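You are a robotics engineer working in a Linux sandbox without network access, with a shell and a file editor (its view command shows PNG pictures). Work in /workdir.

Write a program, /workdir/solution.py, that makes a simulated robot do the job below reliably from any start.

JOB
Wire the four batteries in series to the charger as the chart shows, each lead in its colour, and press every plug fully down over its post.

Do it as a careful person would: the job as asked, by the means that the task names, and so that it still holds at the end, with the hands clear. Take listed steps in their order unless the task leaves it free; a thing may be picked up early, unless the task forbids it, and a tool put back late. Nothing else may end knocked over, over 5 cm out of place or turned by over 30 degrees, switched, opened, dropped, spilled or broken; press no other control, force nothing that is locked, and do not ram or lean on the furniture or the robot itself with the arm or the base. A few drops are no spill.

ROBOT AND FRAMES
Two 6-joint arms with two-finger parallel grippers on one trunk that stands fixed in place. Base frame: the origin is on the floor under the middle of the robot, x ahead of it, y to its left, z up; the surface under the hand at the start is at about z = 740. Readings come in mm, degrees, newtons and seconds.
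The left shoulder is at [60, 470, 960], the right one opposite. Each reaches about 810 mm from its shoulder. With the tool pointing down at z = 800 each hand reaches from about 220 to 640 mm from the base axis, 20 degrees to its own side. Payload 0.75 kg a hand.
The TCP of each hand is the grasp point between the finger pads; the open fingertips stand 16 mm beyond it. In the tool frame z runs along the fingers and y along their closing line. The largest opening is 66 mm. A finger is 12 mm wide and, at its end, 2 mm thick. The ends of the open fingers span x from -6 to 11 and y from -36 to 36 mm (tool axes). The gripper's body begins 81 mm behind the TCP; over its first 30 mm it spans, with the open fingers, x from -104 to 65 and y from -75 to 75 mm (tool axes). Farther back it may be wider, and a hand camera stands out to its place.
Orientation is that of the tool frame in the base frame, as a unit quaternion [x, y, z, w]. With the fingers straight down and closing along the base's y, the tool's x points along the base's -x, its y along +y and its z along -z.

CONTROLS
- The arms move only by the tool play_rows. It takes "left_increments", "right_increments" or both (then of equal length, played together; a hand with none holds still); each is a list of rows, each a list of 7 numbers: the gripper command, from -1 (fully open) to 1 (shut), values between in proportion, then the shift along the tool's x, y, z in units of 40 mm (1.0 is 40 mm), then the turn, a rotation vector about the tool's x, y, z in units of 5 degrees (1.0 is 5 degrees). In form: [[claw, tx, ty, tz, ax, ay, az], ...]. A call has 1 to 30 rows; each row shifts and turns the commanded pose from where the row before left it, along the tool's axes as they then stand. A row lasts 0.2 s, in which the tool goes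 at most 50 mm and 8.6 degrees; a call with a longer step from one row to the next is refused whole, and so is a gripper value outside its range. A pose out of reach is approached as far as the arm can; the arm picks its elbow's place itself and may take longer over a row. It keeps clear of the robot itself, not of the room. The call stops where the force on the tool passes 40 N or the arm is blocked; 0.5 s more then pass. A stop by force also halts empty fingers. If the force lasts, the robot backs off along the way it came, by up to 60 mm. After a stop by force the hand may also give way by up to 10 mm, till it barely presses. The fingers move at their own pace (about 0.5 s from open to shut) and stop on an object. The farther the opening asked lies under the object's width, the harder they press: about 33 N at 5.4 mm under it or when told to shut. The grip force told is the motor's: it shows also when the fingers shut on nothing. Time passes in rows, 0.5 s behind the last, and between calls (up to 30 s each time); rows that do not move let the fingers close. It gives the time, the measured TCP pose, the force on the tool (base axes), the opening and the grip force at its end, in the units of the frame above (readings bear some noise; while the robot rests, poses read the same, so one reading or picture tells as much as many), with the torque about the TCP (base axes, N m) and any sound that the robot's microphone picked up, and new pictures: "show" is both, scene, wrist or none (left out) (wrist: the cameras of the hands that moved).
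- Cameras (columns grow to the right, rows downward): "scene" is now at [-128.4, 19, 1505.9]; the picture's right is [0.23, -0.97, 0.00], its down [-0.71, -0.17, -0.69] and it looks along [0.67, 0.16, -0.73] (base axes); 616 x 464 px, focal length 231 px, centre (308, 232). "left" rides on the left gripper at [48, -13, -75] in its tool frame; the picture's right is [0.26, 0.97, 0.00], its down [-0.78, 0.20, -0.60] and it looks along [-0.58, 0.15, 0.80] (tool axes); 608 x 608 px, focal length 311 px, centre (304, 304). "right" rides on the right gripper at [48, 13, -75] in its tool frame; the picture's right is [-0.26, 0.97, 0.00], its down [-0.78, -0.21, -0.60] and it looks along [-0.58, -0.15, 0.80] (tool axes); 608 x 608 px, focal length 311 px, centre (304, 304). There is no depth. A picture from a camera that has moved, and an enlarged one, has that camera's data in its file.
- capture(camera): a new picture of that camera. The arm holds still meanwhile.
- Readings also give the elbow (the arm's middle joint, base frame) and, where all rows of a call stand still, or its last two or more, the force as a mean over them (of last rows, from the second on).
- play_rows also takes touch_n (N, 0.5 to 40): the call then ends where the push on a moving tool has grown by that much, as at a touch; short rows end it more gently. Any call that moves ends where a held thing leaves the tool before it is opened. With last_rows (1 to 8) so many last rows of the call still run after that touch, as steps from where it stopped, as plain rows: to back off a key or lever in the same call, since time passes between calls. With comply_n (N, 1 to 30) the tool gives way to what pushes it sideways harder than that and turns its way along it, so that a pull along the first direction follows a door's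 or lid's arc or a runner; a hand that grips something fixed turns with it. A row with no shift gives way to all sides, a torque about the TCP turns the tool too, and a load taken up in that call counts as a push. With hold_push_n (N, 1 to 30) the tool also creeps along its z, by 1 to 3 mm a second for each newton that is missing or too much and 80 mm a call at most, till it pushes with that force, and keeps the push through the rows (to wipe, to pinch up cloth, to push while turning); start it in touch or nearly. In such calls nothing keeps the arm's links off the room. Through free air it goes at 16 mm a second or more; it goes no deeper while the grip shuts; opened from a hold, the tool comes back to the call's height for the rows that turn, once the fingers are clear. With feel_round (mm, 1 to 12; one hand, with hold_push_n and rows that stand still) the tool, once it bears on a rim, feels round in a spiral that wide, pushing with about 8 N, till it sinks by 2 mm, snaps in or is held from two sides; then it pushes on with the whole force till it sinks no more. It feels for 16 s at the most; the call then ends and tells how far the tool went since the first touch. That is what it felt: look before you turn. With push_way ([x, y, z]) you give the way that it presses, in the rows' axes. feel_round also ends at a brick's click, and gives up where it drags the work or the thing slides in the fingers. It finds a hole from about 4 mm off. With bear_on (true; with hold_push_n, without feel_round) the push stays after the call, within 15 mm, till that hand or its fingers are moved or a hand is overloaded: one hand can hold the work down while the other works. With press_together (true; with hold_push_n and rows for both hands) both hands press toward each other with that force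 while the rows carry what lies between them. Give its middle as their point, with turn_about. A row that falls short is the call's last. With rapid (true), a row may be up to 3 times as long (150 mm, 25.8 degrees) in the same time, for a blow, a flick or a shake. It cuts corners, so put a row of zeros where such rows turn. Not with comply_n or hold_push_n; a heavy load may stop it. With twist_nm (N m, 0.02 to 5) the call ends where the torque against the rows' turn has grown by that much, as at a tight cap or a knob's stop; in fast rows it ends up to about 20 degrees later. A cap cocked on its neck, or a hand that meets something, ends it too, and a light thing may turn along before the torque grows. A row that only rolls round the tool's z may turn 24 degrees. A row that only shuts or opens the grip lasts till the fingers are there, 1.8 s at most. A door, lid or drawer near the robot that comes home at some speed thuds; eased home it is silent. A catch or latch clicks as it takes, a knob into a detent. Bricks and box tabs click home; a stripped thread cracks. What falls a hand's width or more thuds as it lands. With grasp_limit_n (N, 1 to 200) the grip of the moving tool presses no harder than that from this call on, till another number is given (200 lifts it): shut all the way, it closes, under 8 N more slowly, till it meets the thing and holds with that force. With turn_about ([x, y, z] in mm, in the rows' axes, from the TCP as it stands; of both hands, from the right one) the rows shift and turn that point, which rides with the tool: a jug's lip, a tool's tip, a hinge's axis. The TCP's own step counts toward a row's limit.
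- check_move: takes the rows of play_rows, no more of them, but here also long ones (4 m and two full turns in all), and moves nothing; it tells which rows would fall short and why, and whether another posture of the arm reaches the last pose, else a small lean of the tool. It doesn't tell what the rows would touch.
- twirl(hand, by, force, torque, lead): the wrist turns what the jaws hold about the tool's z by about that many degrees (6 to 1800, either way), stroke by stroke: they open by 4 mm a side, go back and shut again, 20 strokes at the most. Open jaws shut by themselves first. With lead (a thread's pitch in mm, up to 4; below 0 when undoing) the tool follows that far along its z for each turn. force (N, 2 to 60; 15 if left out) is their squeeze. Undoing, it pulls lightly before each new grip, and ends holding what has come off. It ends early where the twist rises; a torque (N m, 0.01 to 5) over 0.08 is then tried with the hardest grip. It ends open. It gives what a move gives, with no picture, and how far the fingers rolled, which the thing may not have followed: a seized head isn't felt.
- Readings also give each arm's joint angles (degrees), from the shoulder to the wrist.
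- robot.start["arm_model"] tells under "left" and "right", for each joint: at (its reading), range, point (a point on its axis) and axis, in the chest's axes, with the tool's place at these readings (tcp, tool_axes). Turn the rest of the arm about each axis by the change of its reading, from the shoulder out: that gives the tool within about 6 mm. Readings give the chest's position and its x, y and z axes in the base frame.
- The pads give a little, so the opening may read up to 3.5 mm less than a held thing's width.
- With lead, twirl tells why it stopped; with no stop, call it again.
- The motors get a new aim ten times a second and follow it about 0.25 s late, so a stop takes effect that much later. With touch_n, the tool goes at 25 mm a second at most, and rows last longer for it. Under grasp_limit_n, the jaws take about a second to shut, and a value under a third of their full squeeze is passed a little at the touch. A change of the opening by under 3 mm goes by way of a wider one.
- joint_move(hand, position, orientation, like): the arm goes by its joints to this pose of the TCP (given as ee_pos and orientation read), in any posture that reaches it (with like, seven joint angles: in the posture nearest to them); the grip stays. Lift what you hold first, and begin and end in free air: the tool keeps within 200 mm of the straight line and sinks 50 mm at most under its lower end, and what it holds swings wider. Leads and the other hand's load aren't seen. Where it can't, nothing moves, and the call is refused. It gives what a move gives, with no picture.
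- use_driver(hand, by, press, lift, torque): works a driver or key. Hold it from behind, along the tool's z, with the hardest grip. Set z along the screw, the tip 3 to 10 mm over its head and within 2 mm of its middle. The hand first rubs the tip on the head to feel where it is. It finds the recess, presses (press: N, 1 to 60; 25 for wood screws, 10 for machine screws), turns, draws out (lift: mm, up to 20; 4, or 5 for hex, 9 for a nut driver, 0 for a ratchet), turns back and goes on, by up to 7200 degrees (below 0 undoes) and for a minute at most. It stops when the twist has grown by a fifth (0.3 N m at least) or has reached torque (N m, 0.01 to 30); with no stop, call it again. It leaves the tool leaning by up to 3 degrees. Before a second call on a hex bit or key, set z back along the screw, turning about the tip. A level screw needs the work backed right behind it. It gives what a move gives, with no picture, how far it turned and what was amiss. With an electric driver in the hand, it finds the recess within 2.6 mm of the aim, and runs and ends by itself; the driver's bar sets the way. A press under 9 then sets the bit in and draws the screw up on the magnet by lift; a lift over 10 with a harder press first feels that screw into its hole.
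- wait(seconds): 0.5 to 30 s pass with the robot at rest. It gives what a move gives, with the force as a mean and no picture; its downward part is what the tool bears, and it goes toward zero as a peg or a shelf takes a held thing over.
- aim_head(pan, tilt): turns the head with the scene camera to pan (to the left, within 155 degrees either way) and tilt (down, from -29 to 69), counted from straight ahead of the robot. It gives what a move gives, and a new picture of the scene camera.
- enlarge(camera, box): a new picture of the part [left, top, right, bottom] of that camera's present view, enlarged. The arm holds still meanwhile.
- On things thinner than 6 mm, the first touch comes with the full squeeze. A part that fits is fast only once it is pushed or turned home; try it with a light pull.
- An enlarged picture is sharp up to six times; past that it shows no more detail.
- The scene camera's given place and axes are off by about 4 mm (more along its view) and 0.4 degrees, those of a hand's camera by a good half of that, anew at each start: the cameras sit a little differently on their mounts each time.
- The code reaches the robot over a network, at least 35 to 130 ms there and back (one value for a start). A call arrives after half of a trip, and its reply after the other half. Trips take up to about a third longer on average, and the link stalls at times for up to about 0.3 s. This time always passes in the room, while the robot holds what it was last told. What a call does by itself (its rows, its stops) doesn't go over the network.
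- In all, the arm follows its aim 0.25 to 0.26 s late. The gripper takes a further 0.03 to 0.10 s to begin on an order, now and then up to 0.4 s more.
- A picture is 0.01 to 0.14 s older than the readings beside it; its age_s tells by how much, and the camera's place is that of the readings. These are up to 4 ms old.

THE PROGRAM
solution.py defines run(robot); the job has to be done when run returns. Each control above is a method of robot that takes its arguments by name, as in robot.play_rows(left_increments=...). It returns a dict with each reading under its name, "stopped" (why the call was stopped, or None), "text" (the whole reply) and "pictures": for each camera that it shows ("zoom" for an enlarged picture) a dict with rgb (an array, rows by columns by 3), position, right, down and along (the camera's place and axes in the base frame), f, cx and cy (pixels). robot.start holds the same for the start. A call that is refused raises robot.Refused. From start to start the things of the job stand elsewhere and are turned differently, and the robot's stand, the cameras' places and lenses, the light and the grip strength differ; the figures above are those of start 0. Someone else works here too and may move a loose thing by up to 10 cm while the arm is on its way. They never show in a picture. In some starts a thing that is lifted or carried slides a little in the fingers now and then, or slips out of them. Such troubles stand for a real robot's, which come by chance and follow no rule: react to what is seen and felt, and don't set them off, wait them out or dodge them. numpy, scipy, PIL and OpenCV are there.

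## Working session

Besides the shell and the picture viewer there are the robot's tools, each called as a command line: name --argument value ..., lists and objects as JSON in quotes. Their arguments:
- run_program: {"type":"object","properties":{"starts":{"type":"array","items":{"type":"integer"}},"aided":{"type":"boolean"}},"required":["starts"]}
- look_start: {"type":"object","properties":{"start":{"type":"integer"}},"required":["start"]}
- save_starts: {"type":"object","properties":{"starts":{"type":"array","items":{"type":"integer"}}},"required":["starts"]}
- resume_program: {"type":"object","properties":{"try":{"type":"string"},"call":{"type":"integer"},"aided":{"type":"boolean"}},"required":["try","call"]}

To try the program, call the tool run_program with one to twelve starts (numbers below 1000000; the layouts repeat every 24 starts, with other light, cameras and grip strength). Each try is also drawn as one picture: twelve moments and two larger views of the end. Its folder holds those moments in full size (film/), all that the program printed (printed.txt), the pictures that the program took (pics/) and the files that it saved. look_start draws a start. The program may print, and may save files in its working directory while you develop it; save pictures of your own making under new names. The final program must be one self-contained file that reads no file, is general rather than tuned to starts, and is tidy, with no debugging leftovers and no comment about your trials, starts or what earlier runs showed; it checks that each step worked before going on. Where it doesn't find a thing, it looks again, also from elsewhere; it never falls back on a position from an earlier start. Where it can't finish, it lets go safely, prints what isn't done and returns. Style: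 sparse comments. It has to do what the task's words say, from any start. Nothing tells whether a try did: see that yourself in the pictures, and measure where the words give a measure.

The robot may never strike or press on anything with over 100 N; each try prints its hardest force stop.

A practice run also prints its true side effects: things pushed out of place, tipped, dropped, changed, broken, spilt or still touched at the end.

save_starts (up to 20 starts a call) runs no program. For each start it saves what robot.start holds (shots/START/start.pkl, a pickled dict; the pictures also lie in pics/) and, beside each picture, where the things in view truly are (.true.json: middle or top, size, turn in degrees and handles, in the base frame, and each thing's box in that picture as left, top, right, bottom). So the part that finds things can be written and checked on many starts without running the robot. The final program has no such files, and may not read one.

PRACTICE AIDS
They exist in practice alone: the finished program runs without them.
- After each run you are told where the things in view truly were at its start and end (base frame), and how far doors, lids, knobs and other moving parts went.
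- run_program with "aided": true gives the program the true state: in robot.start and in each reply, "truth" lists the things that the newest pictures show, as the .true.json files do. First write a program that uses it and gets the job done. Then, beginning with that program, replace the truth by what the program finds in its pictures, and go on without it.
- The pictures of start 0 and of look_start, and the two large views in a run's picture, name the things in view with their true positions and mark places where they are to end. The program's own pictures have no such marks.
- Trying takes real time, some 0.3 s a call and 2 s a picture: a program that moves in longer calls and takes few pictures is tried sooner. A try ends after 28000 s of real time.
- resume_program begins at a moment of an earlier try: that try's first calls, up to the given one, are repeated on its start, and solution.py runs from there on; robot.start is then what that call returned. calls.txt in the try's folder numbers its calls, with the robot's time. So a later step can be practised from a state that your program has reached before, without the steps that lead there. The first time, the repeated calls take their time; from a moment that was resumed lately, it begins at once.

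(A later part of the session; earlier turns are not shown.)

```bash
cd /workdir; cat job.py
```

```text
# ---------------------------------------------------------------- the job

MOST_STEPS = 30


class Job:
    def __init__(self, robot):
        self.robot = robot
        self.arms = [Arm(robot, 'left'), Arm(robot, 'right')]
        self.home = {}  # post -> the plug on it
        self.plugs = []
        self.head = self.levelled = self.rack = self.bench = self.planner = self.plan = None

    def undone(self):
        return [post for _, *posts in CHART for post in posts if not (post in self.home and self.home[post].firm)]

    def next_link(self):
        """The colour and posts of the first lead that is not yet in place, and its plug that is, if any."""
        for colour, *posts in CHART:
            plugs = [self.home[post] for post in posts if post in self.home]
            if len(plugs) < 2:
                return colour, posts, plugs[0] if plugs else None

    # ------------------------------------------------------------ looking

    def overview(self):
        """The bench from the head, joined from three enlarged pictures."""
        head = self.head
        far, near = head.project(np.array([[660, 0, TABLE + 140], [250, 0, TABLE]]))
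        top, bottom = int(far[1]), int(near[1])
        width = min(int(np.ceil((bottom - top) * head.w / head.h)), head.w // 3)
        lefts = (head.w - 3 * width) // 2 + width * np.arange(3)
        tiles = [self.robot.enlarge(camera='scene', box=[int(x), top, int(x + width), bottom])['pictures']['zoom']
                 for x in lefts]
        return View({**tiles[0], 'rgb': np.hstack([tile['rgb'] for tile in tiles])})

    def prepare(self):
        """Find the rack, and learn from it where the head's camera and the hands truly are."""
        for pan, tilt in ((0, 50), (0, 44), (10, 54), (-10, 54)):
            self.head = View(self.robot.aim_head(pan=pan, tilt=tilt)['pictures']['scene'])
            view = self.overview()
            seen = find_rack(view)
            if seen is not None:
                break
        else:
            raise Retry('the batteries are not in sight')
        self.rack = turned(heading(seen[:3, 0]), view.on_plane(view.project(seen[:3, 3]), TABLE))
        self.levelled = self.rack @ inv(seen) @ view.T
        for arm in self.arms:
            arm.find_rack(arm.first_view, self.rack, 45)
        self.planner = Planner(self.arms, self.rack)
        return view

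    def survey(self):
        """With the hands out of the way, see that no plug has risen from its post and where the others lie."""
        for arm in self.arms:
            arm.park()
        view = self.bench = self.overview() if self.planner else self.prepare()
        view.T = self.levelled
        for post, plug in list(self.home.items()):
            plug.mate = None
            proud = standing_proud(view, plug)
            if proud is None:
                del self.home[post]
            elif plug.proud is None:
                others = [p.proud for p in self.home.values() if p.proud is not None]
                plug.firm &= plug.presses > 1 or proud < np.median(others or [proud]) + 1.1
                plug.proud = proud
            elif proud > plug.proud + 1.2:
                plug.firm = False
        open_ends = [self.home[a] if a in self.home else self.home[b] for _, a, b in CHART
                     if (a in self.home) != (b in self.home)]
        loose = []
        for colour in ('red', 'yellow', 'black'):
            missing = sum(post not in self.home for c, *posts in CHART if c == colour for post in posts)
            if missing:
                loose += loose_plugs(view, self.rack, colour, missing)
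        for plug in loose:
            plug.lead = next((p.lead for p in self.plugs if p.colour == plug.colour and norm(p.at - plug.at) < 12), None)
        pair_up(view, loose + open_ends)
        self.plugs = list(self.home.values()) + loose
        self.planner.update(self.plugs)
        log('survey', *('%s%s%.2f/%.0f%s' % (p.colour[0], p.at[:2].round().astype(int), p.share, angle(p.pose[:3, 2], UP), '~%.1f' % p.link if p.mate else '?') for p in loose))
        for p in loose:  #dev
            if p.mate and p.mate.post: log('  FREE', p.mate.post, 'D %.0f az %.0f' % (norm((p.at - p.mate.at)[:2]), heading(p.at - p.mate.at)), desc(p.pose), 'top rel %.0f' % wrap(heading(p.pose[:3, 2]) - heading(p.at - p.anchor)), 'share %.2f link %.2f' % (p.share, p.link))

    def search(self):
        """If the head does not see the plug that is needed next, look for it with the hands' cameras."""
        colour, _, anchor = self.next_link()
        for arm in self.arms:
            if anchor.mate if anchor else any(p.colour == colour and not p.post for p in self.plugs):
                return
            arm.travel(arm.lookout, look=True)
            view = arm.look()
            arm.find_rack(view, self.rack, 45)
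            arm.park()
            found = [plug for plug in loose_plugs(view, self.rack, colour, 6)
                     if all(norm(plug.at - p.at) > 30 for p in self.plugs)][:1]
            log('  search', arm.side, *(desc(p.pose) for p in found))
            if anchor:
                pair_up(view, found + [anchor])
            self.plugs += found

    def inspect(self, arm, plug):
        """Look at a plug from above it, and settle which way it lies."""
        view = arm.look()
        if plug.post:
            return self.bearings(arm, view, plug.post, 45)
        scale = view.scale(plug.at)
        expected = view.project(plug.at)
        allowed = cv2.circle(np.zeros_like(view.hidden), tuple(map(int, expected)), int(45 * scale), 1, -1)
        spots = blobs(view, plug.colour, 11 * scale, allowed)
        if not spots:
            raise Retry(f'the {plug.colour} plug is no longer where it was')
        spot = min(spots, key=lambda uv: norm(uv - expected))
        centre = view.eye + view.ray(spot) * norm(plug.at - view.eye)
        plug.sights = plug.sights[:1] + plug.sights[1:][-1:] + [(view, centre)]
        poses, share = fit_plug(*zip(*plug.sights), plug.colour, plug.anchor)
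        log('  inspect %.2f' % share, desc(poses[-1]), 'off', poses[-1][:3, 3] - plug.at)
        if share < 0.35 or norm(poses[-1][:3, 3] - plug.at) > 28:
            raise Retry(f'the {plug.colour} plug is no longer where it was')
        plug.pose[:3, :3] = poses[-1][:3, :3]
        plug.pose[2, 3] = resting_height(plug.pose)
        arm.shift(plug.at - poses[-1][:3, 3])

    def bearings(self, arm, view, post, span):
        view.hidden |= view.mask(*(apply(p.pose, PLUG) for p in self.home.values()), grow=2)
        if not any(arm.find_rack(view, self.rack, s, (*POSTS[post], TOP)) for s in (span, 60)):
            raise Retry('the rack is not in sight')

    def see_held(self, arm, view, colour):
        """Follow the plug in the fingers, where it may have slid or turned."""
        parts, last = plug_parts(colour), arm.hand @ arm.held
        (seen,), ((hits, n),) = fit([view], parts, [last], (2, 5), (12, 8, 5, 3, 2, 2), joined=True)
        if hits < 0.62 * n:
            starts = [align(view, parts, arm.hand @ turned(0, back=a) @ arm.held, 40) for a in (-30, -15, 0, 15, 30)]
            fits = [fit([view], parts, [last], (5, 15), (12, 8, 5, 3, 2, 2), starts=[T], joined=True) for T in starts]
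            (seen,), ((hits, n),) = max(fits, key=lambda found: found[1][0] @ [1, -0.62])
        held = inv(arm.hand) @ seen
        log('  held', held[:3, 3], held[:3, 2] * 57.3, '%.0f/%.0f' % (hits, n))
        if hits >= 0.62 * n:
            arm.held = held
        view.hidden |= view.mask(*(apply(arm.hand @ arm.held, P) for P in (PLUG, BOOT)), grow=2)

    def sight(self, plan, span=0):
        """The held plug in the frame of its seat, as the hand's camera sees the two."""
        arm = plan.arm
        view = arm.look()
        self.see_held(arm, view, plan.plug.colour)
        self.bearings(arm, view, plan.post, span)
        D = inv(frame(p=plan.goal[:3, 3])) @ arm.hand @ arm.held
        log('  foot', apply(D, (0, 0, -15)) + [0, 0, 15], 'lean', D[:2, 2] * 57.3, 'F', arm.force)
        return D

    # ------------------------------------------------------------ choosing

    def above(self, plug):
        """The loose leads that lie on this plug's lead."""
        return [p for p in self.plugs if p.mate and not p.post and not p.mate.post and p not in (plug, plug.mate)
                and lies_under(self.bench, plug, p)]

    def close_link(self, anchor, other):
        """Bring the free plug to the other post; failing that, stand it up or lay the whole lead anew."""
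        planner = self.planner
        if anchor.mate:
            plan = planner.second(anchor.mate, other)
            if plan.cost > 11:
                stand = planner.stand(anchor.mate, other)
                log('  second %.1f stand %.1f' % (plan.cost, stand.cost))
                if stand.cost < min(plan.cost + 2, 20):
                    return stand
            if plan.cost < 17:
                return plan
        return planner.first(anchor, anchor.post, other)

    def open_link(self, colour, posts):
        """Bring a lead's first plug to a post; failing that, lay that lead or one lying on it elsewhere."""
        planner = self.planner
        ends = [p for p in self.plugs if p.colour == colour and not p.post]
        free = [p for p in ends if p.mate and not self.above(p)]
        orders = [(a, b) for a, b in (posts, posts[::-1]) if POSTS[a][0] <= 0]
        # A plug whose mate is not seen goes first, for that may lie on the batteries.
        for group in ([p for p in ends if not p.mate], free):
            plans = [planner.first(p, *order) for p in group for order in orders]
            for plan in plans:
                if colour == 'yellow' and plan.plug.mate:  # leads are used up from the right, as the posts are
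                    plan.cost += (plan.plug.at[1] + plan.plug.mate.at[1]) / 300
            plan = cheapest(plans)
            if plan.cost > 24:
                plan = cheapest(planner.aside(p, planner.post(posts[0]) * [0.72, 0.7, 1]) for p in group)
            if plan.cost < np.inf:
                return plan
        return cheapest(planner.aside(p, (p.at + p.mate.at) / 2) for end in ends if end.mate for p in self.above(end))

    def miswired(self):
        """The later plug of a link, if the cable from one of its posts turns out to end in a loose plug."""
        for colour, *posts in CHART:
            if all(post in self.home for post in posts):
                for plug, post in product((p for p in self.plugs if p.colour == colour and not p.post), posts):
                    if trace(self.bench, colour, self.home[post].pose, plug.pose)[1] > max(0.85, plug.link + 0.15):
                        return self.home[posts[1]]

    def choose(self):
        for plug in self.home.values():
            if not plug.firm:
                return self.planner.again(plug)
        colour, posts, anchor = self.next_link()
        stray = self.miswired()
        for _ in range(5):
            if stray:
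                plan = self.planner.aside(stray, stray.at * [0.65, 1, 1])
            elif anchor:
                plan = self.close_link(anchor, posts[posts[0] == anchor.post])
            else:
                plan = self.open_link(colour, posts)
            if plan.cost == np.inf:
                break
            if self.planner.passable(plan):
                return plan
            log('  IMPASSABLE', plan.arm.side, plan.post, '%.1f' % plan.cost)
            self.planner.failed.append(plan)
        raise Retry(f'no way to take a {colour} lead')

    # ------------------------------------------------------------ handling

    def approach(self):
        """Go above the next plug and look, till the look bears the plan out."""
        plan = self.choose()
        for _ in range(5):
            self.plan, arm, plug = plan, plan.arm, plan.plug
            log('PLAN', arm.side, plug.colour, desc(plug.pose), '->', plan.post or plan.goal[:3, 3], 'boot %.0f' % yaw(plan.goal), '' if plan.landing is None else 'lay %.0f' % heading(plan.landing - plan.goal[:3, 3]), 'cost %.1f' % plan.cost, 'grip az %.0f tilt %.0f' % (heading(-plan.grip[:3, 0]), np.degrees(np.arcsin(-plan.grip[2, 0]))), arm.joints(plug.pose @ plan.grip).round())
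            for other in self.arms:
                if other is not arm:
                    other.park()
            arm.claw = OPEN_CLAW
            arm.travel(arm.within_reach(hovering(plug.pose @ plan.grip, 70)), look=True)
            before = plug.pose.copy()
            self.inspect(arm, plug)
            if gap(before, plug.pose)[1] > 5:
                plan = self.choose()
            if plan.arm is arm and plan.plug is plug and gap(arm.hand, plug.pose @ plan.grip)[1] < 22:
                return plan
        raise Retry(f'no good view of the {plug.colour} plug')

    def pick(self, plan):
        arm, plug = plan.arm, plan.plug
        parts = plug_parts(plug.colour)
        for height in (28, 0, 0, 0, 0):
            arm.move(hovering(plug.pose @ plan.grip, height), step=10, look=True)
            view = arm.look()
            if plug.post:
                self.bearings(arm, view, plug.post, 20)
            else:
                (seen,), ((hits, n),) = fit([view], parts, [plug.pose], (6, 3), (14, 10, 8, 5, 3, 2, 2),
                                            starts=[align(view, parts, plug.pose, 25)], joined=True)
                if hits < 0.35 * n:
                    raise Retry(f'lost sight of the {plug.colour} plug')
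                arm.shift(plug.at - seen[:3, 3])
                plug.pose[:3, :3] = seen[:3, :3]
            miss = (inv(plug.pose @ plan.grip) @ arm.hand)[:3, 3]
            log('  near', height, plug.post or '%.0f/%.0f' % (hits, n), desc(plug.pose), 'miss', miss)
            if not height and norm(miss * [1, 0.5, 1]) < 3:
                break
        arm.grip(1)
        log('  width', arm.width)
        by_ends = abs(plan.grip[2, 1]) > 0.5
        if abs(arm.width - (29 if by_ends else 21)) > 4:
            raise Retry(f'the fingers missed the {plug.colour} plug')
        arm.held = inv(arm.hand) @ plug.pose
        axis = arm.held[:3, 2]
        arm.held[:3, :3] = swing(axis, axis * ([0, 1, 0] if by_ends else [1, 0, 1])) @ arm.held[:3, :3]
        arm.held[1, 3] = 0
        arm.trail, arm.free_lag = [arm.hand], arm.lag.copy()

    def lift(self, plan):
        arm, plug = plan.arm, plan.plug
        if plug.post:
            del self.home[plug.post]
            plug.post, plug.firm = None, False
            arm.move(shifted(arm.hand, UP * 8), step=2, push=-10)
        arm.move(shifted(arm.hand, UP * 35), step=8, look=True)
        self.see_held(arm, arm.look(), plug.colour)

    def mount(self, plan):
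        """Lower the held plug over the tip of its post."""
        arm = plan.arm

        def lower(height, aim, span=0):
            if arm.margin(plan.goal @ inv(arm.held)) < 0.5:
                self.planner.adapt(plan)
            arm.move(shifted(plan.goal, (*aim, height)) @ inv(arm.held), step=6, look=True)
            return apply(self.sight(plan, span), (0, 0, -15)) - (*aim, -15)

        with suppress(Retry):  # from this high the rack may be out of view
            self.sight(plan, 45)
        for aim in [(0, 0)] * 3 + [(2.5, 0), (-2.5, 0), (0, 2.5), (0, -2.5)]:
            lower(31, aim, 25)
            lower(24, aim)
            if norm(lower(18.5, aim)[:2]) < 2.5 and lower(7, aim)[2] < 11.5:
                return
        raise Retry(f'the {plan.plug.colour} plug does not go onto {plan.post}')

    def insert(self, plan):
        """Push the held plug down its post as far as the fingers' friction allows."""
        arm, plug = plan.arm, plan.plug
        plug.pose, plug.post = turned(yaw(arm.hand @ arm.held), plan.goal[:3, 3]), plan.post
        self.home[plan.post] = plug
        if plan.landing is not None:
            self.planner.laid[plan.post].append(heading(plan.landing - plug.at))
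        arm.sink((plan.goal @ inv(arm.held))[:3, :3], arm.held[:3, 3], plug.at, (2, 4, 6, 8, 10), 1.0)
        arm.let_go(NARROW_CLAW)

    def see_posted(self, arm, plug):
        """The pose of a plug on its post, which may lean and stand proud."""
        view = arm.look()
        hidden = view.hidden.copy()
        self.bearings(arm, view, plug.post, 20)
        view.hidden = hidden
        seen = on_post(view, plug)
        if seen is None:
            del self.home[plug.post]
            raise Retry(f'the {plug.colour} plug did not stay on {plug.post}')
        return seen

    def press(self, arm, plug):
        """Press on top of a plug with shut fingers, and see and feel that it is fully down."""
        R = arm.hand[:3, :3]
        tip = FINGER[0 if R[2, 0] > 0 else 2] * [1, 0, 1]
        top = plug.at + 15 * UP
        for force in (20, 26, 26):
            for height in (14, 22, 30, 38):
                arm.move(frame(R, top + height * UP - R @ tip), step=10)
                if apply(arm.hand, tip)[2] > top[2] + 8:
                    break
            arm.grip(1, look=True)
            if arm.width > 6:
                arm.let_go()
                continue
            seen = self.see_posted(arm, plug)
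            aim = apply(seen, (0, 0, 17))
            if norm(seen[:3, 3] - plug.at) < 3.5:
                aim[:2] = top[:2]
            for _ in range(3):
                arm.move(frame(R, aim - R @ tip), step=4)
                if norm((apply(arm.hand, tip) - aim)[:2]) < 2.5:
                    break
            arm.sink(R, tip, top, (5, 12, force), -5)
            self.bearings(arm, arm.look(), plug.post, 20)
            felt = apply(arm.hand, tip) - top
            log('  press', felt, 'F', arm.force)
            plug.pose, plug.proud, plug.presses = turned(yaw(seen), plug.at), None, plug.presses + 1
            plug.firm = -3 < felt[2] < 2.2 and norm(felt[:2]) < 9
            arm.move(arm.hand)
            if plug.firm:
                break
        arm.move(hovering(arm.hand, 30), step=15)
        if not plug.firm:
            raise Retry(f'the {plug.colour} plug does not go fully down on {plug.post}')
        self.planner.forgive()

    def step(self):
        for arm in self.arms:
            arm.trail = []
        if self.next_link():
            self.search()
        plan = self.plan = self.approach()
        arm, plug = plan.arm, plan.plug
        if plug.post and not plug.firm:
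            return self.press(arm, plug)
        self.pick(plan)
        self.lift(plan)
        if plan.post:
            self.planner.adapt(plan)
        arm.move(*plan.route(arm.hand, arm.held), step=22, look=bool(plan.post))
        if plan.post:
            checkpoint('mount', self, plan)
            self.mount(plan)
            self.insert(plan)
            self.press(arm, plug)
        else:
            self.planner.stood += 1
            arm.move(shifted(plan.goal, UP * 8) @ inv(arm.held), step=8)
            arm.move(plan.goal @ inv(arm.held), step=4)
            arm.let_go()
            arm.move(hovering(arm.hand, 40), step=10)

    def recover(self):
        """Put back what is held and get the hands clear, as far as each move allows."""
        plan = self.plan
        if plan:
            self.planner.failed.append(plan)
            if plan.post and plan.arm.trail and plan.post not in self.home:
                # The plug may have ended on the post; the next survey tells.
                self.home[plan.post] = Plug(plan.plug.colour, plan.goal, plan.post)
        for arm in self.arms:
            for action in (arm.put_back, arm.withdraw, arm.resume, arm.park):
                try:
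                    action()
                except (Retry, self.robot.Refused) as trouble:
                    print('While getting clear:', trouble)


def run(robot):
    robot = Counting(robot)  #dev
    job = Job(robot)
    for _ in range(MOST_STEPS):
        job.plan = None
        if job.planner: checkpoint('step', job)
        if len(TROUBLES) > MOST_TROUBLES: break  #dev
        try:
            job.survey()
            if not job.undone():
                print('All plugs are down on their posts.')
                return
            checkpoint('plan', job)
            job.step()
        except Exception as trouble:
            print('Starting the step anew:', trouble)
            note(trouble)  #dev
            job.recover()
    for arm in job.arms:
        arm.park()
    print('Not done: no plug is known to be fully down on', ', '.join(job.undone()))
```

```bash
cd /workdir; cat plan.py
```

```text
# ---------------------------------------------------------------- planning

def side_grip(azimuth, tilt):
    """The fingers' frame in that of a plug which they hold by its sides, and the cost of that grip."""
    R, aside = ori(azimuth, tilt), abs(wrap(2 * azimuth)) / 2
    if aside <= 30:
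        height, depth, cost = 3, 7 + 3.5 * ramp(abs(tilt), 25, 40), (aside / 40) ** 2
    else:  # the boot is under a finger, so only the plug's top can be held
        height, depth, cost = 4.3 + 4.7 * abs(R[2, 2]) + 5 * abs(R[2, 0]), 11, 3
    return frame(R, UP * height - depth * R[:, 2]), cost + min(((tilt - 30) / 22) ** 2, 2 + abs(tilt - 30) / 30)


def fine_grips():
    """The grips with which a plug can go onto a post, their costs, and how it leans with each when stood on the table."""
    found = []
    for azimuth, tilt in product(range(0, 360, 10), range(-50, 66, 5)):
        grip, cost = side_grip(azimuth, tilt)
        lean = np.clip(tilt - np.clip(tilt, -22, 35), -22, 22)
        R = Rot.from_rotvec(lean * grip[:3, 1], degrees=True).as_matrix()
        found.append((grip, cost, frame(R, UP * (1 + abs(lean) / 7))))
    return map(np.array, zip(*found))


def rough_grips():
    """Grips that only serve to move a plug: those from the sides and below, and those by its two ends."""
    sides = [side_grip(azimuth, tilt)[0] for azimuth, tilt in product(range(0, 360, 15), range(-180, 180, 15))
             if abs(tilt) > 55 and (abs(tilt) <= 105 or abs(wrap(2 * azimuth)) <= 60)]
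    ends = [frame(ori(azimuth, 90)) @ turned(roll, (0, 0, -9)) for azimuth in range(0, 360, 10) for roll in (-90, 90)]
    return np.array(sides + ends)


GRIPS, GRIP_COST, LEANS = fine_grips()
ROUGH = rough_grips()
# How a plug may be turned when it is let go on the table, upright or on its side, and the cost of that.
RESTS = [(turned(0, back=rise) @ frame(Rot.from_euler('X', roll, degrees=True).as_matrix()),
          4 * (abs(roll) > 45) + abs(rise) / 20 + abs(roll - round(roll / 90) * 90) / 20)
         for roll in (0, -20, 20, -90, 90, -70, 70, -115, 115) for rise in (0, -20, 20, 45) if rise < 45 or abs(roll) > 45]
AROUND = np.arange(-180, 180, 10)
LANDING = 197.0  # this far from a post the free plug of a lead is set down,
LAID = 160.0  # and to about this distance it is drawn
SKEWS = (-45, 45)  # the boot on the post is turned so far from that way, to tip the free plug to a known side
LYING = ((21, 25), (30, 58), (37, 10), (54, 10), (75, 5))  # how it may then lie: turn of its top, rise of its boot
STOOD = 172.0  # this far from the post it stands upright
HANG = 270.0  # a plug this high above the table has its mate hanging free,
OVERHANG = 50.0  # this far out along the boot
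TIPS = np.vstack([P[:4] * (1 - t) + P[4:] * t for P in fingers(OPEN) + fingers(21) for t in (0, 0.3)])
BODY = np.vstack([P[:4] * (1 - t) + P[4:] * t for P in fingers(OPEN) for t in (0.65, 1)] + fingers(OPEN, FINGER_ROOT)
                 + [lattice(-15, 15, -75, 75, -77, -77), lattice(35, 65, -30, 30, -79, -79),
                    lattice(65, 65, -30, 30, -110, -110), lattice(-115, -60, -21, 21, -95, -95),
                    lattice(-115, -115, -21, 21, -135, -135), box(-30, 30, -30, 30, -175, -135)])
JAW = lattice(0, 0, -24, 24, 15, 15, 8)


def yaw(T):
    """Which way a plug's boot would point if it were stood up."""
    return heading(swing(T[:3, 2], UP) @ T[:3, 0])


def placed(poses, P):
    return P @ np.swapaxes(poses[:, :3, :3], 1, 2) + poses[:, None, :3, 3]


def likeness(poses, T):
    """3 for a pose that is turned as T is, 2.7 at about 30 degrees from it."""
    return np.einsum('nij,ij->n', poses[:, :3, :3], T[:3, :3])


def from_cables(P, plugs):
    """How far, seen from above, each point is from the cables of the plugs."""
    cables = np.vstack([p.cable for p in plugs if p.mate] + [np.full(3, 1e4)])
    return norm((P[..., None, :] - cables)[..., :2]).min(-1)


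def landings(anchor, skew):
    """The poses that the free plug may come to rest in, given the plug on the post."""
    side, way = np.sign(skew), heading(anchor[:3, 0]) - 0.82 * skew
    if not skew:
        return [turned(way + 180, (*(anchor[:3, 3] + STOOD * toward(way))[:2], TABLE + 15))]
    poses = []
    for turn, rise in LYING:
        z, x = toward(way + side * turn), turned(way + side * (turn + 90), back=rise)[:3, 0]
        poses.append(frame(np.column_stack([x, np.cross(z, x), z]), (*(anchor[:3, 3] + LAID * toward(way))[:2], TABLE + 11)))
    return poses


class Plan:
    """One pick and place, to a post or to the table. goal is the plug's pose at the end, landing its mate's place."""

    def __init__(self, cost, arm=None, plug=None, grip=None, goal=None, post=None, landing=None):
        self.cost, self.arm, self.plug, self.grip = cost, arm, plug, grip
        self.goal, self.post, self.landing = goal, post, landing

    def route(self, start, held):
        """The hand's way from having lifted the plug to holding it above its goal."""
        if self.landing is not None:
            return self.laying(start, held)
        if self.post:
            return self.circling(start, shifted(self.goal, UP * 70) @ inv(held))
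        return self.arm.sweep(start, shifted(self.goal, UP * 30) @ inv(held))

    def laying(self, start, held):
        """Lift the lead till its free plug hangs, set that down and draw it along."""
        arm, plug = self.arm, self.plug
        tail = plug.mate.at if plug.mate else np.array([EDGE + 10, plug.at[1], TABLE])
        back = unit((plug.at - tail) * [1, 1, 0])
        radius = min(norm(plug.at - tail), 205)
        rise = [tail + radius * (back * np.cos(a) + UP * np.sin(a)) for a in np.radians((25, 42, 60, 77))]
        rise = [p for p in rise if p[2] > start[2, 3]] + [np.append((tail + 45 * back)[:2], TABLE + HANG)]
        lift = [arm.within_reach(frame(start[:3, :3], p)) for p in rise]
        boot = toward(yaw(self.goal))
        over = (self.landing - OVERHANG * boot)[:2]
        end = self.goal[:3, 3] + (20 * boot + 40 * UP if self.post else 20 * UP)
        way = [*np.linspace((*over, TABLE + HANG), (*over, TABLE + 205), 6), *np.linspace((*over, TABLE + 205), end, 10)]
        down = [arm.within_reach(frame(self.goal[:3, :3], p) @ inv(held)) for p in way]
        return lift + arm.sweep(lift[-1], down[0]) + down[:1] * 4 + down

    def circling(self, start, end):
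        """Take a lead's second plug up and round the first."""
        arm, anchor = self.arm, self.plug.anchor
        out, to = start[:3, 3] - anchor, end[:3, 3] - anchor
        way = unit(out * [1, 1, 0])
        lift = [frame(start[:3, :3], anchor + way * min(s, out @ way) + UP * h) for s, h in ((160, -10), (125, 80))]
        lift = [arm.within_reach(T) for T in lift if T[2, 3] > start[2, 3]] or [start]
        out = lift[-1][:3, 3] - anchor

        def track(t):
            flat = toward(heading(out) + t * wrap(heading(to) - heading(out)))
            return anchor + flat * ((1 - t) * norm(out[:2]) + t * norm(to[:2])) + UP * ((1 - t) * out[2] + t * to[2])

        return lift + arm.sweep(lift[-1], end, track)


def cheapest(plans):
    return min(plans, key=lambda plan: plan.cost, default=Plan(np.inf))


class Planner:
    def __init__(self, arms, rack):
        self.arms, self.rack = arms, rack
        self.plugs, self.tables = [], {}
        self.laid = {post: [] for post in POSTS}  # the ways in which a lead has already been laid from each post
        self.forgive()

    def forgive(self):
        self.failed, self.stood = [], 0

    def blame(self, arm, grips):
        """What the grips cost for being like one that has failed."""
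        return sum(2 * ramp(likeness(grips, plan.grip), 2.7, 3) for plan in self.failed if plan.arm is arm)

    def update(self, plugs):
        if [p for p in plugs if p.post] != self.posted():
            self.tables = {}
        self.plugs = plugs

    def post(self, name):
        return apply(self.rack, (*POSTS[name], SEAT))

    def posted(self, but=None):
        return [p for p in self.plugs if p.post and p is not but]

    def loose(self, but):
        """The plugs on the table, but for those of one lead."""
        return [p for p in self.plugs if not p.post and p not in (but, but.mate)]

    def room(self, P, plugs=(), blocks=BLOCKS):
        """Distance of points from the table, the rack and the plugs."""
        Q = apply(inv(self.rack), P).astype(np.float32)
        d = np.full(Q.shape[:-1], np.inf)
        for block in blocks.astype(np.float32):
            d = np.minimum(d, norm(np.maximum(np.maximum(block[::2] - Q, Q - block[1::2]), 0)))
        for plug in plugs:
            for ball in plug.balls():
                d = np.minimum(d, norm(P - ball[:3]) - ball[3])
        return d

    def nearness(self, hands, plugs, blocks=BLOCKS):
        cost = np.zeros(len(hands))
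        for P, least, enough in ((TIPS, 0.01, 3), (BODY, 4, 18)):
            ok = np.isfinite(cost)
            if ok.any():
                near = [p for p in plugs if norm(hands[ok, :3, 3] - p.at).min() < norm(P).max() + 50]
                d = self.room(placed(hands[ok], P), near, blocks).min(1)
                cost[ok] += np.where(d > least, 4 * ramp(d, enough, least) ** 2, np.inf)
        return cost

    def risk(self, arm, hands, plugs):
        """Cost of hand poses: it grows near joint limits and near things."""
        margin = arm.margin(hands)
        cost = np.where(margin > 0, 3 * ramp(margin, 14, 0) ** 2 + 4 * ramp(margin, 4, 0), np.inf)
        cost[margin > 0] += self.nearness(hands[margin > 0], plugs)
        return cost

    def access(self, arm, hands, plugs):
        """The same for poses that are reached and left along the fingers."""
        cost = np.where(hands[:, 2, 2] < -0.4, 0, np.inf)
        for height in (0, 25, 48, 70):
            ok = np.isfinite(cost)
            if not ok.any():
                break
            T = hovering(hands[ok], height)
            if height:
                free = self.room(placed(T, BODY), plugs).min(1) > 5
                if height < 70:
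                    free &= np.minimum(arm.margin(T), arm.margin(frame(p=UP * 0.73 * height) @ hands[ok])) > 0
                cost[ok] += np.where(free, 0, np.inf)
            else:
                cost[ok] = self.risk(arm, T, plugs)
        return cost

    def crowding(self, hands, others):
        """Cost of hand poses near loose plugs, or with the cable of one between the fingers."""
        cost = self.nearness(hands, others, BLOCKS[:0])
        if len(hands):
            jaws = placed(hands, JAW)
            cost += 10 * ramp(from_cables(jaws, others).min(1), 16, 8) * ramp(jaws[..., 2].min(1) - TABLE, 22, 14)
        return cost

    def grasp(self, arm, hands, plugs, cable=None):
        """Cost of taking hold at these hand poses, where a cable may arch overhead."""
        cost = self.access(arm, hands, plugs)
        ok = np.isfinite(cost)
        if cable is not None and ok.any():
            P = (cable[2::3] - hands[ok, None, :3, 3]) @ hands[ok, :3, :3]
            cost[ok] += 4 * ramp(norm(P[:, :, None] - BODY).min((1, 2)), 22, 10)
        return cost

    def take(self, arm, plug, grips=GRIPS, costs=GRIP_COST):
        """Cost of each grip on a plug where it is; the one that the hand is ready for comes cheaper."""
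        hands, mate, others = plug.pose @ grips, plug.mate, self.loose(plug)
        cable = None if plug.anchor is None else arch(plug.pose, mate.pose)
        cost = costs + self.grasp(arm, hands, self.posted(plug) + [mate] * bool(mate), cable) + self.blame(arm, grips)
        ok = np.isfinite(cost)
        cost[ok] += self.crowding(hands[ok], others)
        if mate and not mate.post:  # as it tips over, the trailing plug can hook a cable at its foot
            cost += 7 * ramp(from_cables(mate.at, others), 26, 18)
        if norm(arm.hand[:3, 3] - plug.at) < 110:
            cost -= 0.8 * ramp(likeness(hands, arm.hand), 2.5, 3)
        return cost

    def put(self, arm, post):
        """Cost of holding a plug on a post, by the way its boot points and by grip, and the wrist's winding."""
        if (arm, post) not in self.tables:
            hands = np.array([turned(a, self.post(post)) for a in AROUND])[:, None] @ GRIPS[None]
            cost = self.risk(arm, hands, [p for p in self.posted() if p.post != post])
            cost[arm.margin(frame(p=UP * 70) @ hands) < 0] = np.inf
            cost += 6 * ramp(GRIPS[:, 2, 0], -0.2, 0.2) + np.where(GRIPS[:, 2, 0] > 0.2, np.inf, 0)  # fingers hide the post
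            ok = np.isfinite(cost)
            cameras = (hands[ok] @ inv(arm.tips) @ arm.camera)[:, None, :3, :]
            rays = apply(self.rack, lattice(-55, 55, -176, 176, TOP, TOP)) - UP * 25 - cameras[..., 3]
            in_view = np.sum(unit(rays) * cameras[..., 2], -1) > 0.72
            cost[ok] += 5 * ramp(np.sum(in_view * ramp(norm(rays), 330, 150), -1), 14, 2)
            self.tables[arm, post] = cost, arm.winding(hands)
        return self.tables[arm, post]

    def closing(self, arm, pose, anchor, post):
        """Cost of bringing a lead's second plug from pose to a post, the first being home at anchor."""
        cost, winding = self.put(arm, post)
        before, after = heading(anchor[:3, 3] - pose[:3, 3]), heading(anchor[:3, 3] - self.post(post))
        bow = wrap(AROUND - after)
        natural = wrap(after - before) + bow - wrap(yaw(pose) - before)
        best_bow = np.clip(-wrap(yaw(anchor) - after - 180), -55, 55)
        # The wrist has to turn the way that does not wind the cable up.
        unwound = abs(winding - arm.winding(pose @ GRIPS) - natural[:, None]) < 150
        return np.where(unwound, cost + (((bow - best_bow) / 45) ** 2)[:, None], np.inf)

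    def second(self, plug, post):
        plans = []
        for arm in self.arms:
            cost = self.take(arm, plug) + self.closing(arm, plug.pose, plug.mate.pose, post)
            a, g = np.unravel_index(cost.argmin(), cost.shape)
            plans.append(Plan(cost[a, g], arm, plug, GRIPS[g], turned(AROUND[a], self.post(post)), post))
        return cheapest(plans)

    def chances(self, post, other, skew):
        """The best hand poses for taking a free plug on to the other post, and their cost.

        They are given for each way that the boot on the first post may point, and each of its landings.
        """
        if (post, other, skew) not in self.tables:
            arms = [arm for arm in self.arms if self.put(arm, other)[0].min() < 12]
            table = self.tables[post, other, skew] = {}
            for i, boot in enumerate(AROUND):
                anchor = turned(boot, self.post(post))
                poses = landings(anchor, skew)
                spot = poses[0][:3, 3]
                if arms and self.room(spot + UP * 70, (), BLOCKS[:5]) > 48 and spot[0] < self.rack[0, 3]:
                    plugs = [p for p in self.posted() if p.post != post] + [Plug(None, anchor)]
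                    costs = GRIP_COST + [np.min([self.grasp(arm, pose @ GRIPS, plugs, arch(pose, anchor))
                                                 + self.closing(arm, pose, anchor, other).min(0) for arm in arms], 0)
                                         for pose in poses]
                    best = costs.argsort(1)[:, :20]
                    table[i] = np.array(poses)[:, None] @ GRIPS[best], np.take_along_axis(costs, best, 1)
        return self.tables[post, other, skew]

    def outlook(self, post, other, skew, others):
        """For each way that a first plug's boot may point, the likely cost of the second among other loose plugs."""
        expected = np.full(len(AROUND), np.inf)
        for i, (hands, costs) in self.chances(post, other, skew).items():
            ok, costs = costs < 16, np.minimum(costs, 16)
            costs[ok] += self.crowding(hands[ok], others)
            expected[i] = np.minimum(costs.min(1), 16).mean()
        beside = np.minimum(expected, 14)
        return (4 * expected + np.roll(beside, 1) + np.roll(beside, -1)) / 6

    def clutter(self, P, others):
        """Cost of laying a lead along the points P among other loose plugs."""
        cost = 0.0
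        if others:
            cost += 8 * ramp(min(norm((P - p.at)[:, :2]).min() for p in others), 65, 25) ** 2
            cost += 2.5 * ramp(from_cables(P, others).min(), 28, 10)
        return cost + 20 * ramp(P[:, 0].min() - EDGE, 45, 10)

    def first(self, plug, post, other):
        """Bring a lead's first plug to a post, and lay the second where it can be taken next."""
        here, others, plans = self.post(post), self.loose(plug), []
        takes = [self.take(arm, plug) for arm in self.arms]
        for skew in SKEWS:
            draws = [here + np.outer((LAID, LANDING), toward(boot - skew)) for boot in AROUND]
            laying = self.outlook(post, other, skew, others) + [self.clutter(P, others) for P in draws]
            for azimuth in self.laid[post]:
                laying += 4 * ramp(abs(wrap(AROUND - skew - azimuth)), 25, 5)
            for arm, take in zip(self.arms, takes):
                if (arm, post, skew) not in self.tables:
                    high = np.array([turned(boot, P[1] - OVERHANG * toward(boot) + UP * (HANG - SEAT))
                                     for boot, P in zip(AROUND, draws)])
                    self.tables[arm, post, skew] = 4 * ramp(arm.margin(high[:, None] @ GRIPS[None]), 2, -12)
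                cost = take + self.put(arm, post)[0] + self.tables[arm, post, skew] + laying[:, None]
                a, g = np.unravel_index(cost.argmin(), cost.shape)
                plans.append(Plan(cost[a, g], arm, plug, GRIPS[g], turned(AROUND[a], here), post, draws[a][1]))
        return cheapest(plans)

    def stand(self, plug, other):
        """Stand a lead's free plug upright, where it can be taken on to the other post."""
        anchor, others, plans = plug.mate, self.loose(plug), []
        outlooks = self.outlook(anchor.post, other, 0, others)
        for arm in self.arms:
            take = self.take(arm, plug)
            g = np.nonzero(take < 14)[0]
            for a, outlook in zip(AROUND, outlooks):
                astray = abs(wrap(a - yaw(anchor.pose)))
                if not len(g) or astray > 45 or outlook > 12:
                    continue
                (upright,) = landings(turned(a, anchor.at), 0)
                for twist in (-20, 0, 20):
                    goals = upright @ turned(twist) @ LEANS[g]
                    hands = goals @ GRIPS[g]
                    turn = abs(arm.joints(hands) - arm.joints(plug.pose @ GRIPS[g])).max(1)
                    cost = (take[g] + self.access(arm, hands, self.posted() + others) + 20 * ramp(turn, 110, 190) + outlook
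                            + self.clutter(upright[None, :3, 3], others) + (astray / 25) ** 2 + abs(twist) / 20 + 3 * self.stood)
                    plans.append(Plan(cost.min(), arm, plug, GRIPS[g[cost.argmin()]], goals[cost.argmin()]))
        return cheapest(plans)

    def again(self, plug):
        """Press a plug on a post once more."""
        a = abs(wrap(AROUND - yaw(plug.pose))).argmin()
        costs = [GRIP_COST + self.put(arm, plug.post)[0][a] + self.blame(arm, GRIPS) for arm in self.arms]
        return cheapest(Plan(cost.min(), arm, plug, GRIPS[cost.argmin()], plug.pose, plug.post)
                        for arm, cost in zip(self.arms, costs))

    def aside(self, plug, near):
        """Lay a lead out afresh on a free part of the table near a given point, best with its plugs upright."""
        spots, others = [], self.loose(plug)
        for x, y, a in product(range(345, 446, 25), range(-450, 451, 50), (-110, -90, -70, 70, 90, 110)):
            line = np.array([x, y, TABLE + 15]) + np.outer(np.linspace(0, SPAN, 12), toward(a))
            cost = norm((line.mean(0) - near)[:2]) / 100 + 10 * ramp(self.room(line + UP * 60, (), BLOCKS[:5]).min(), 80, 40)
            spots.append((cost + 2 * self.clutter(line, others), turned(a, line[0])))
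        spots = sorted(spots, key=lambda spot: spot[0])[:30]
        grips, costs = np.vstack([GRIPS, ROUGH]), np.append(GRIP_COST, np.full(len(ROUGH), 7))
        plans = []
        for arm in self.arms:
            take = self.take(arm, plug, grips, costs)
            g = take.argsort()[:60]
            for (cost, spot), (rest, unrest) in product(spots, RESTS) if take.min() < np.inf else ():
                goal = spot @ rest
                goal[2, 3] = resting_height(goal) + 1
                hands = goal @ grips[g]
                high = frame(p=spot[:3, 0] * (SPAN - 10) + UP * HANG) @ hands
                cost += unrest + 6 * (goal[0, 2] > 0.7)  # a plug whose top faces the rack is hard to take again
                if cost + take.min() < cheapest(plans).cost:
                    cost = cost + take[g] + self.access(arm, hands, self.posted(plug) + others) + 4 * ramp(arm.margin(high), 2, -12)
                    plans.append(Plan(cost.min(), arm, plug, grips[g[cost.argmin()]], goal, None, apply(spot, (SPAN + 40, 0, 0))))
        return cheapest(plans)

    def passable(self, plan):
        """Whether the arm can go the whole way without the hand touching the rack or its plugs."""
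        start = shifted(plan.plug.pose @ plan.grip, UP * 35)
        path = straight(start, plan.route(start, inv(plan.grip)), 40)
        posted = self.posted(plan.plug)
        log('   route room %.0f' % self.room(placed(path, BODY), posted).min(), 'n', len(path))
        return plan.arm.can_follow(path) and self.room(placed(path, BODY), posted).min() > 2

    def adapt(self, plan):
        """Turn the goal about its post a little, if the way that the plug has come to be held calls for it."""
        turns = np.array([0, -8, 8, -16, 16, -24, 24])
        goals = np.array([plan.goal @ turned(a) for a in turns])
        hands = goals @ inv(plan.arm.held)
        cost = self.risk(plan.arm, hands, self.posted(plan.plug)) + abs(turns) / 10
        plan.goal = goals[np.argmin(cost + 10 * ramp(plan.arm.margin(frame(p=UP * 60) @ hands), 1, -4))]
```

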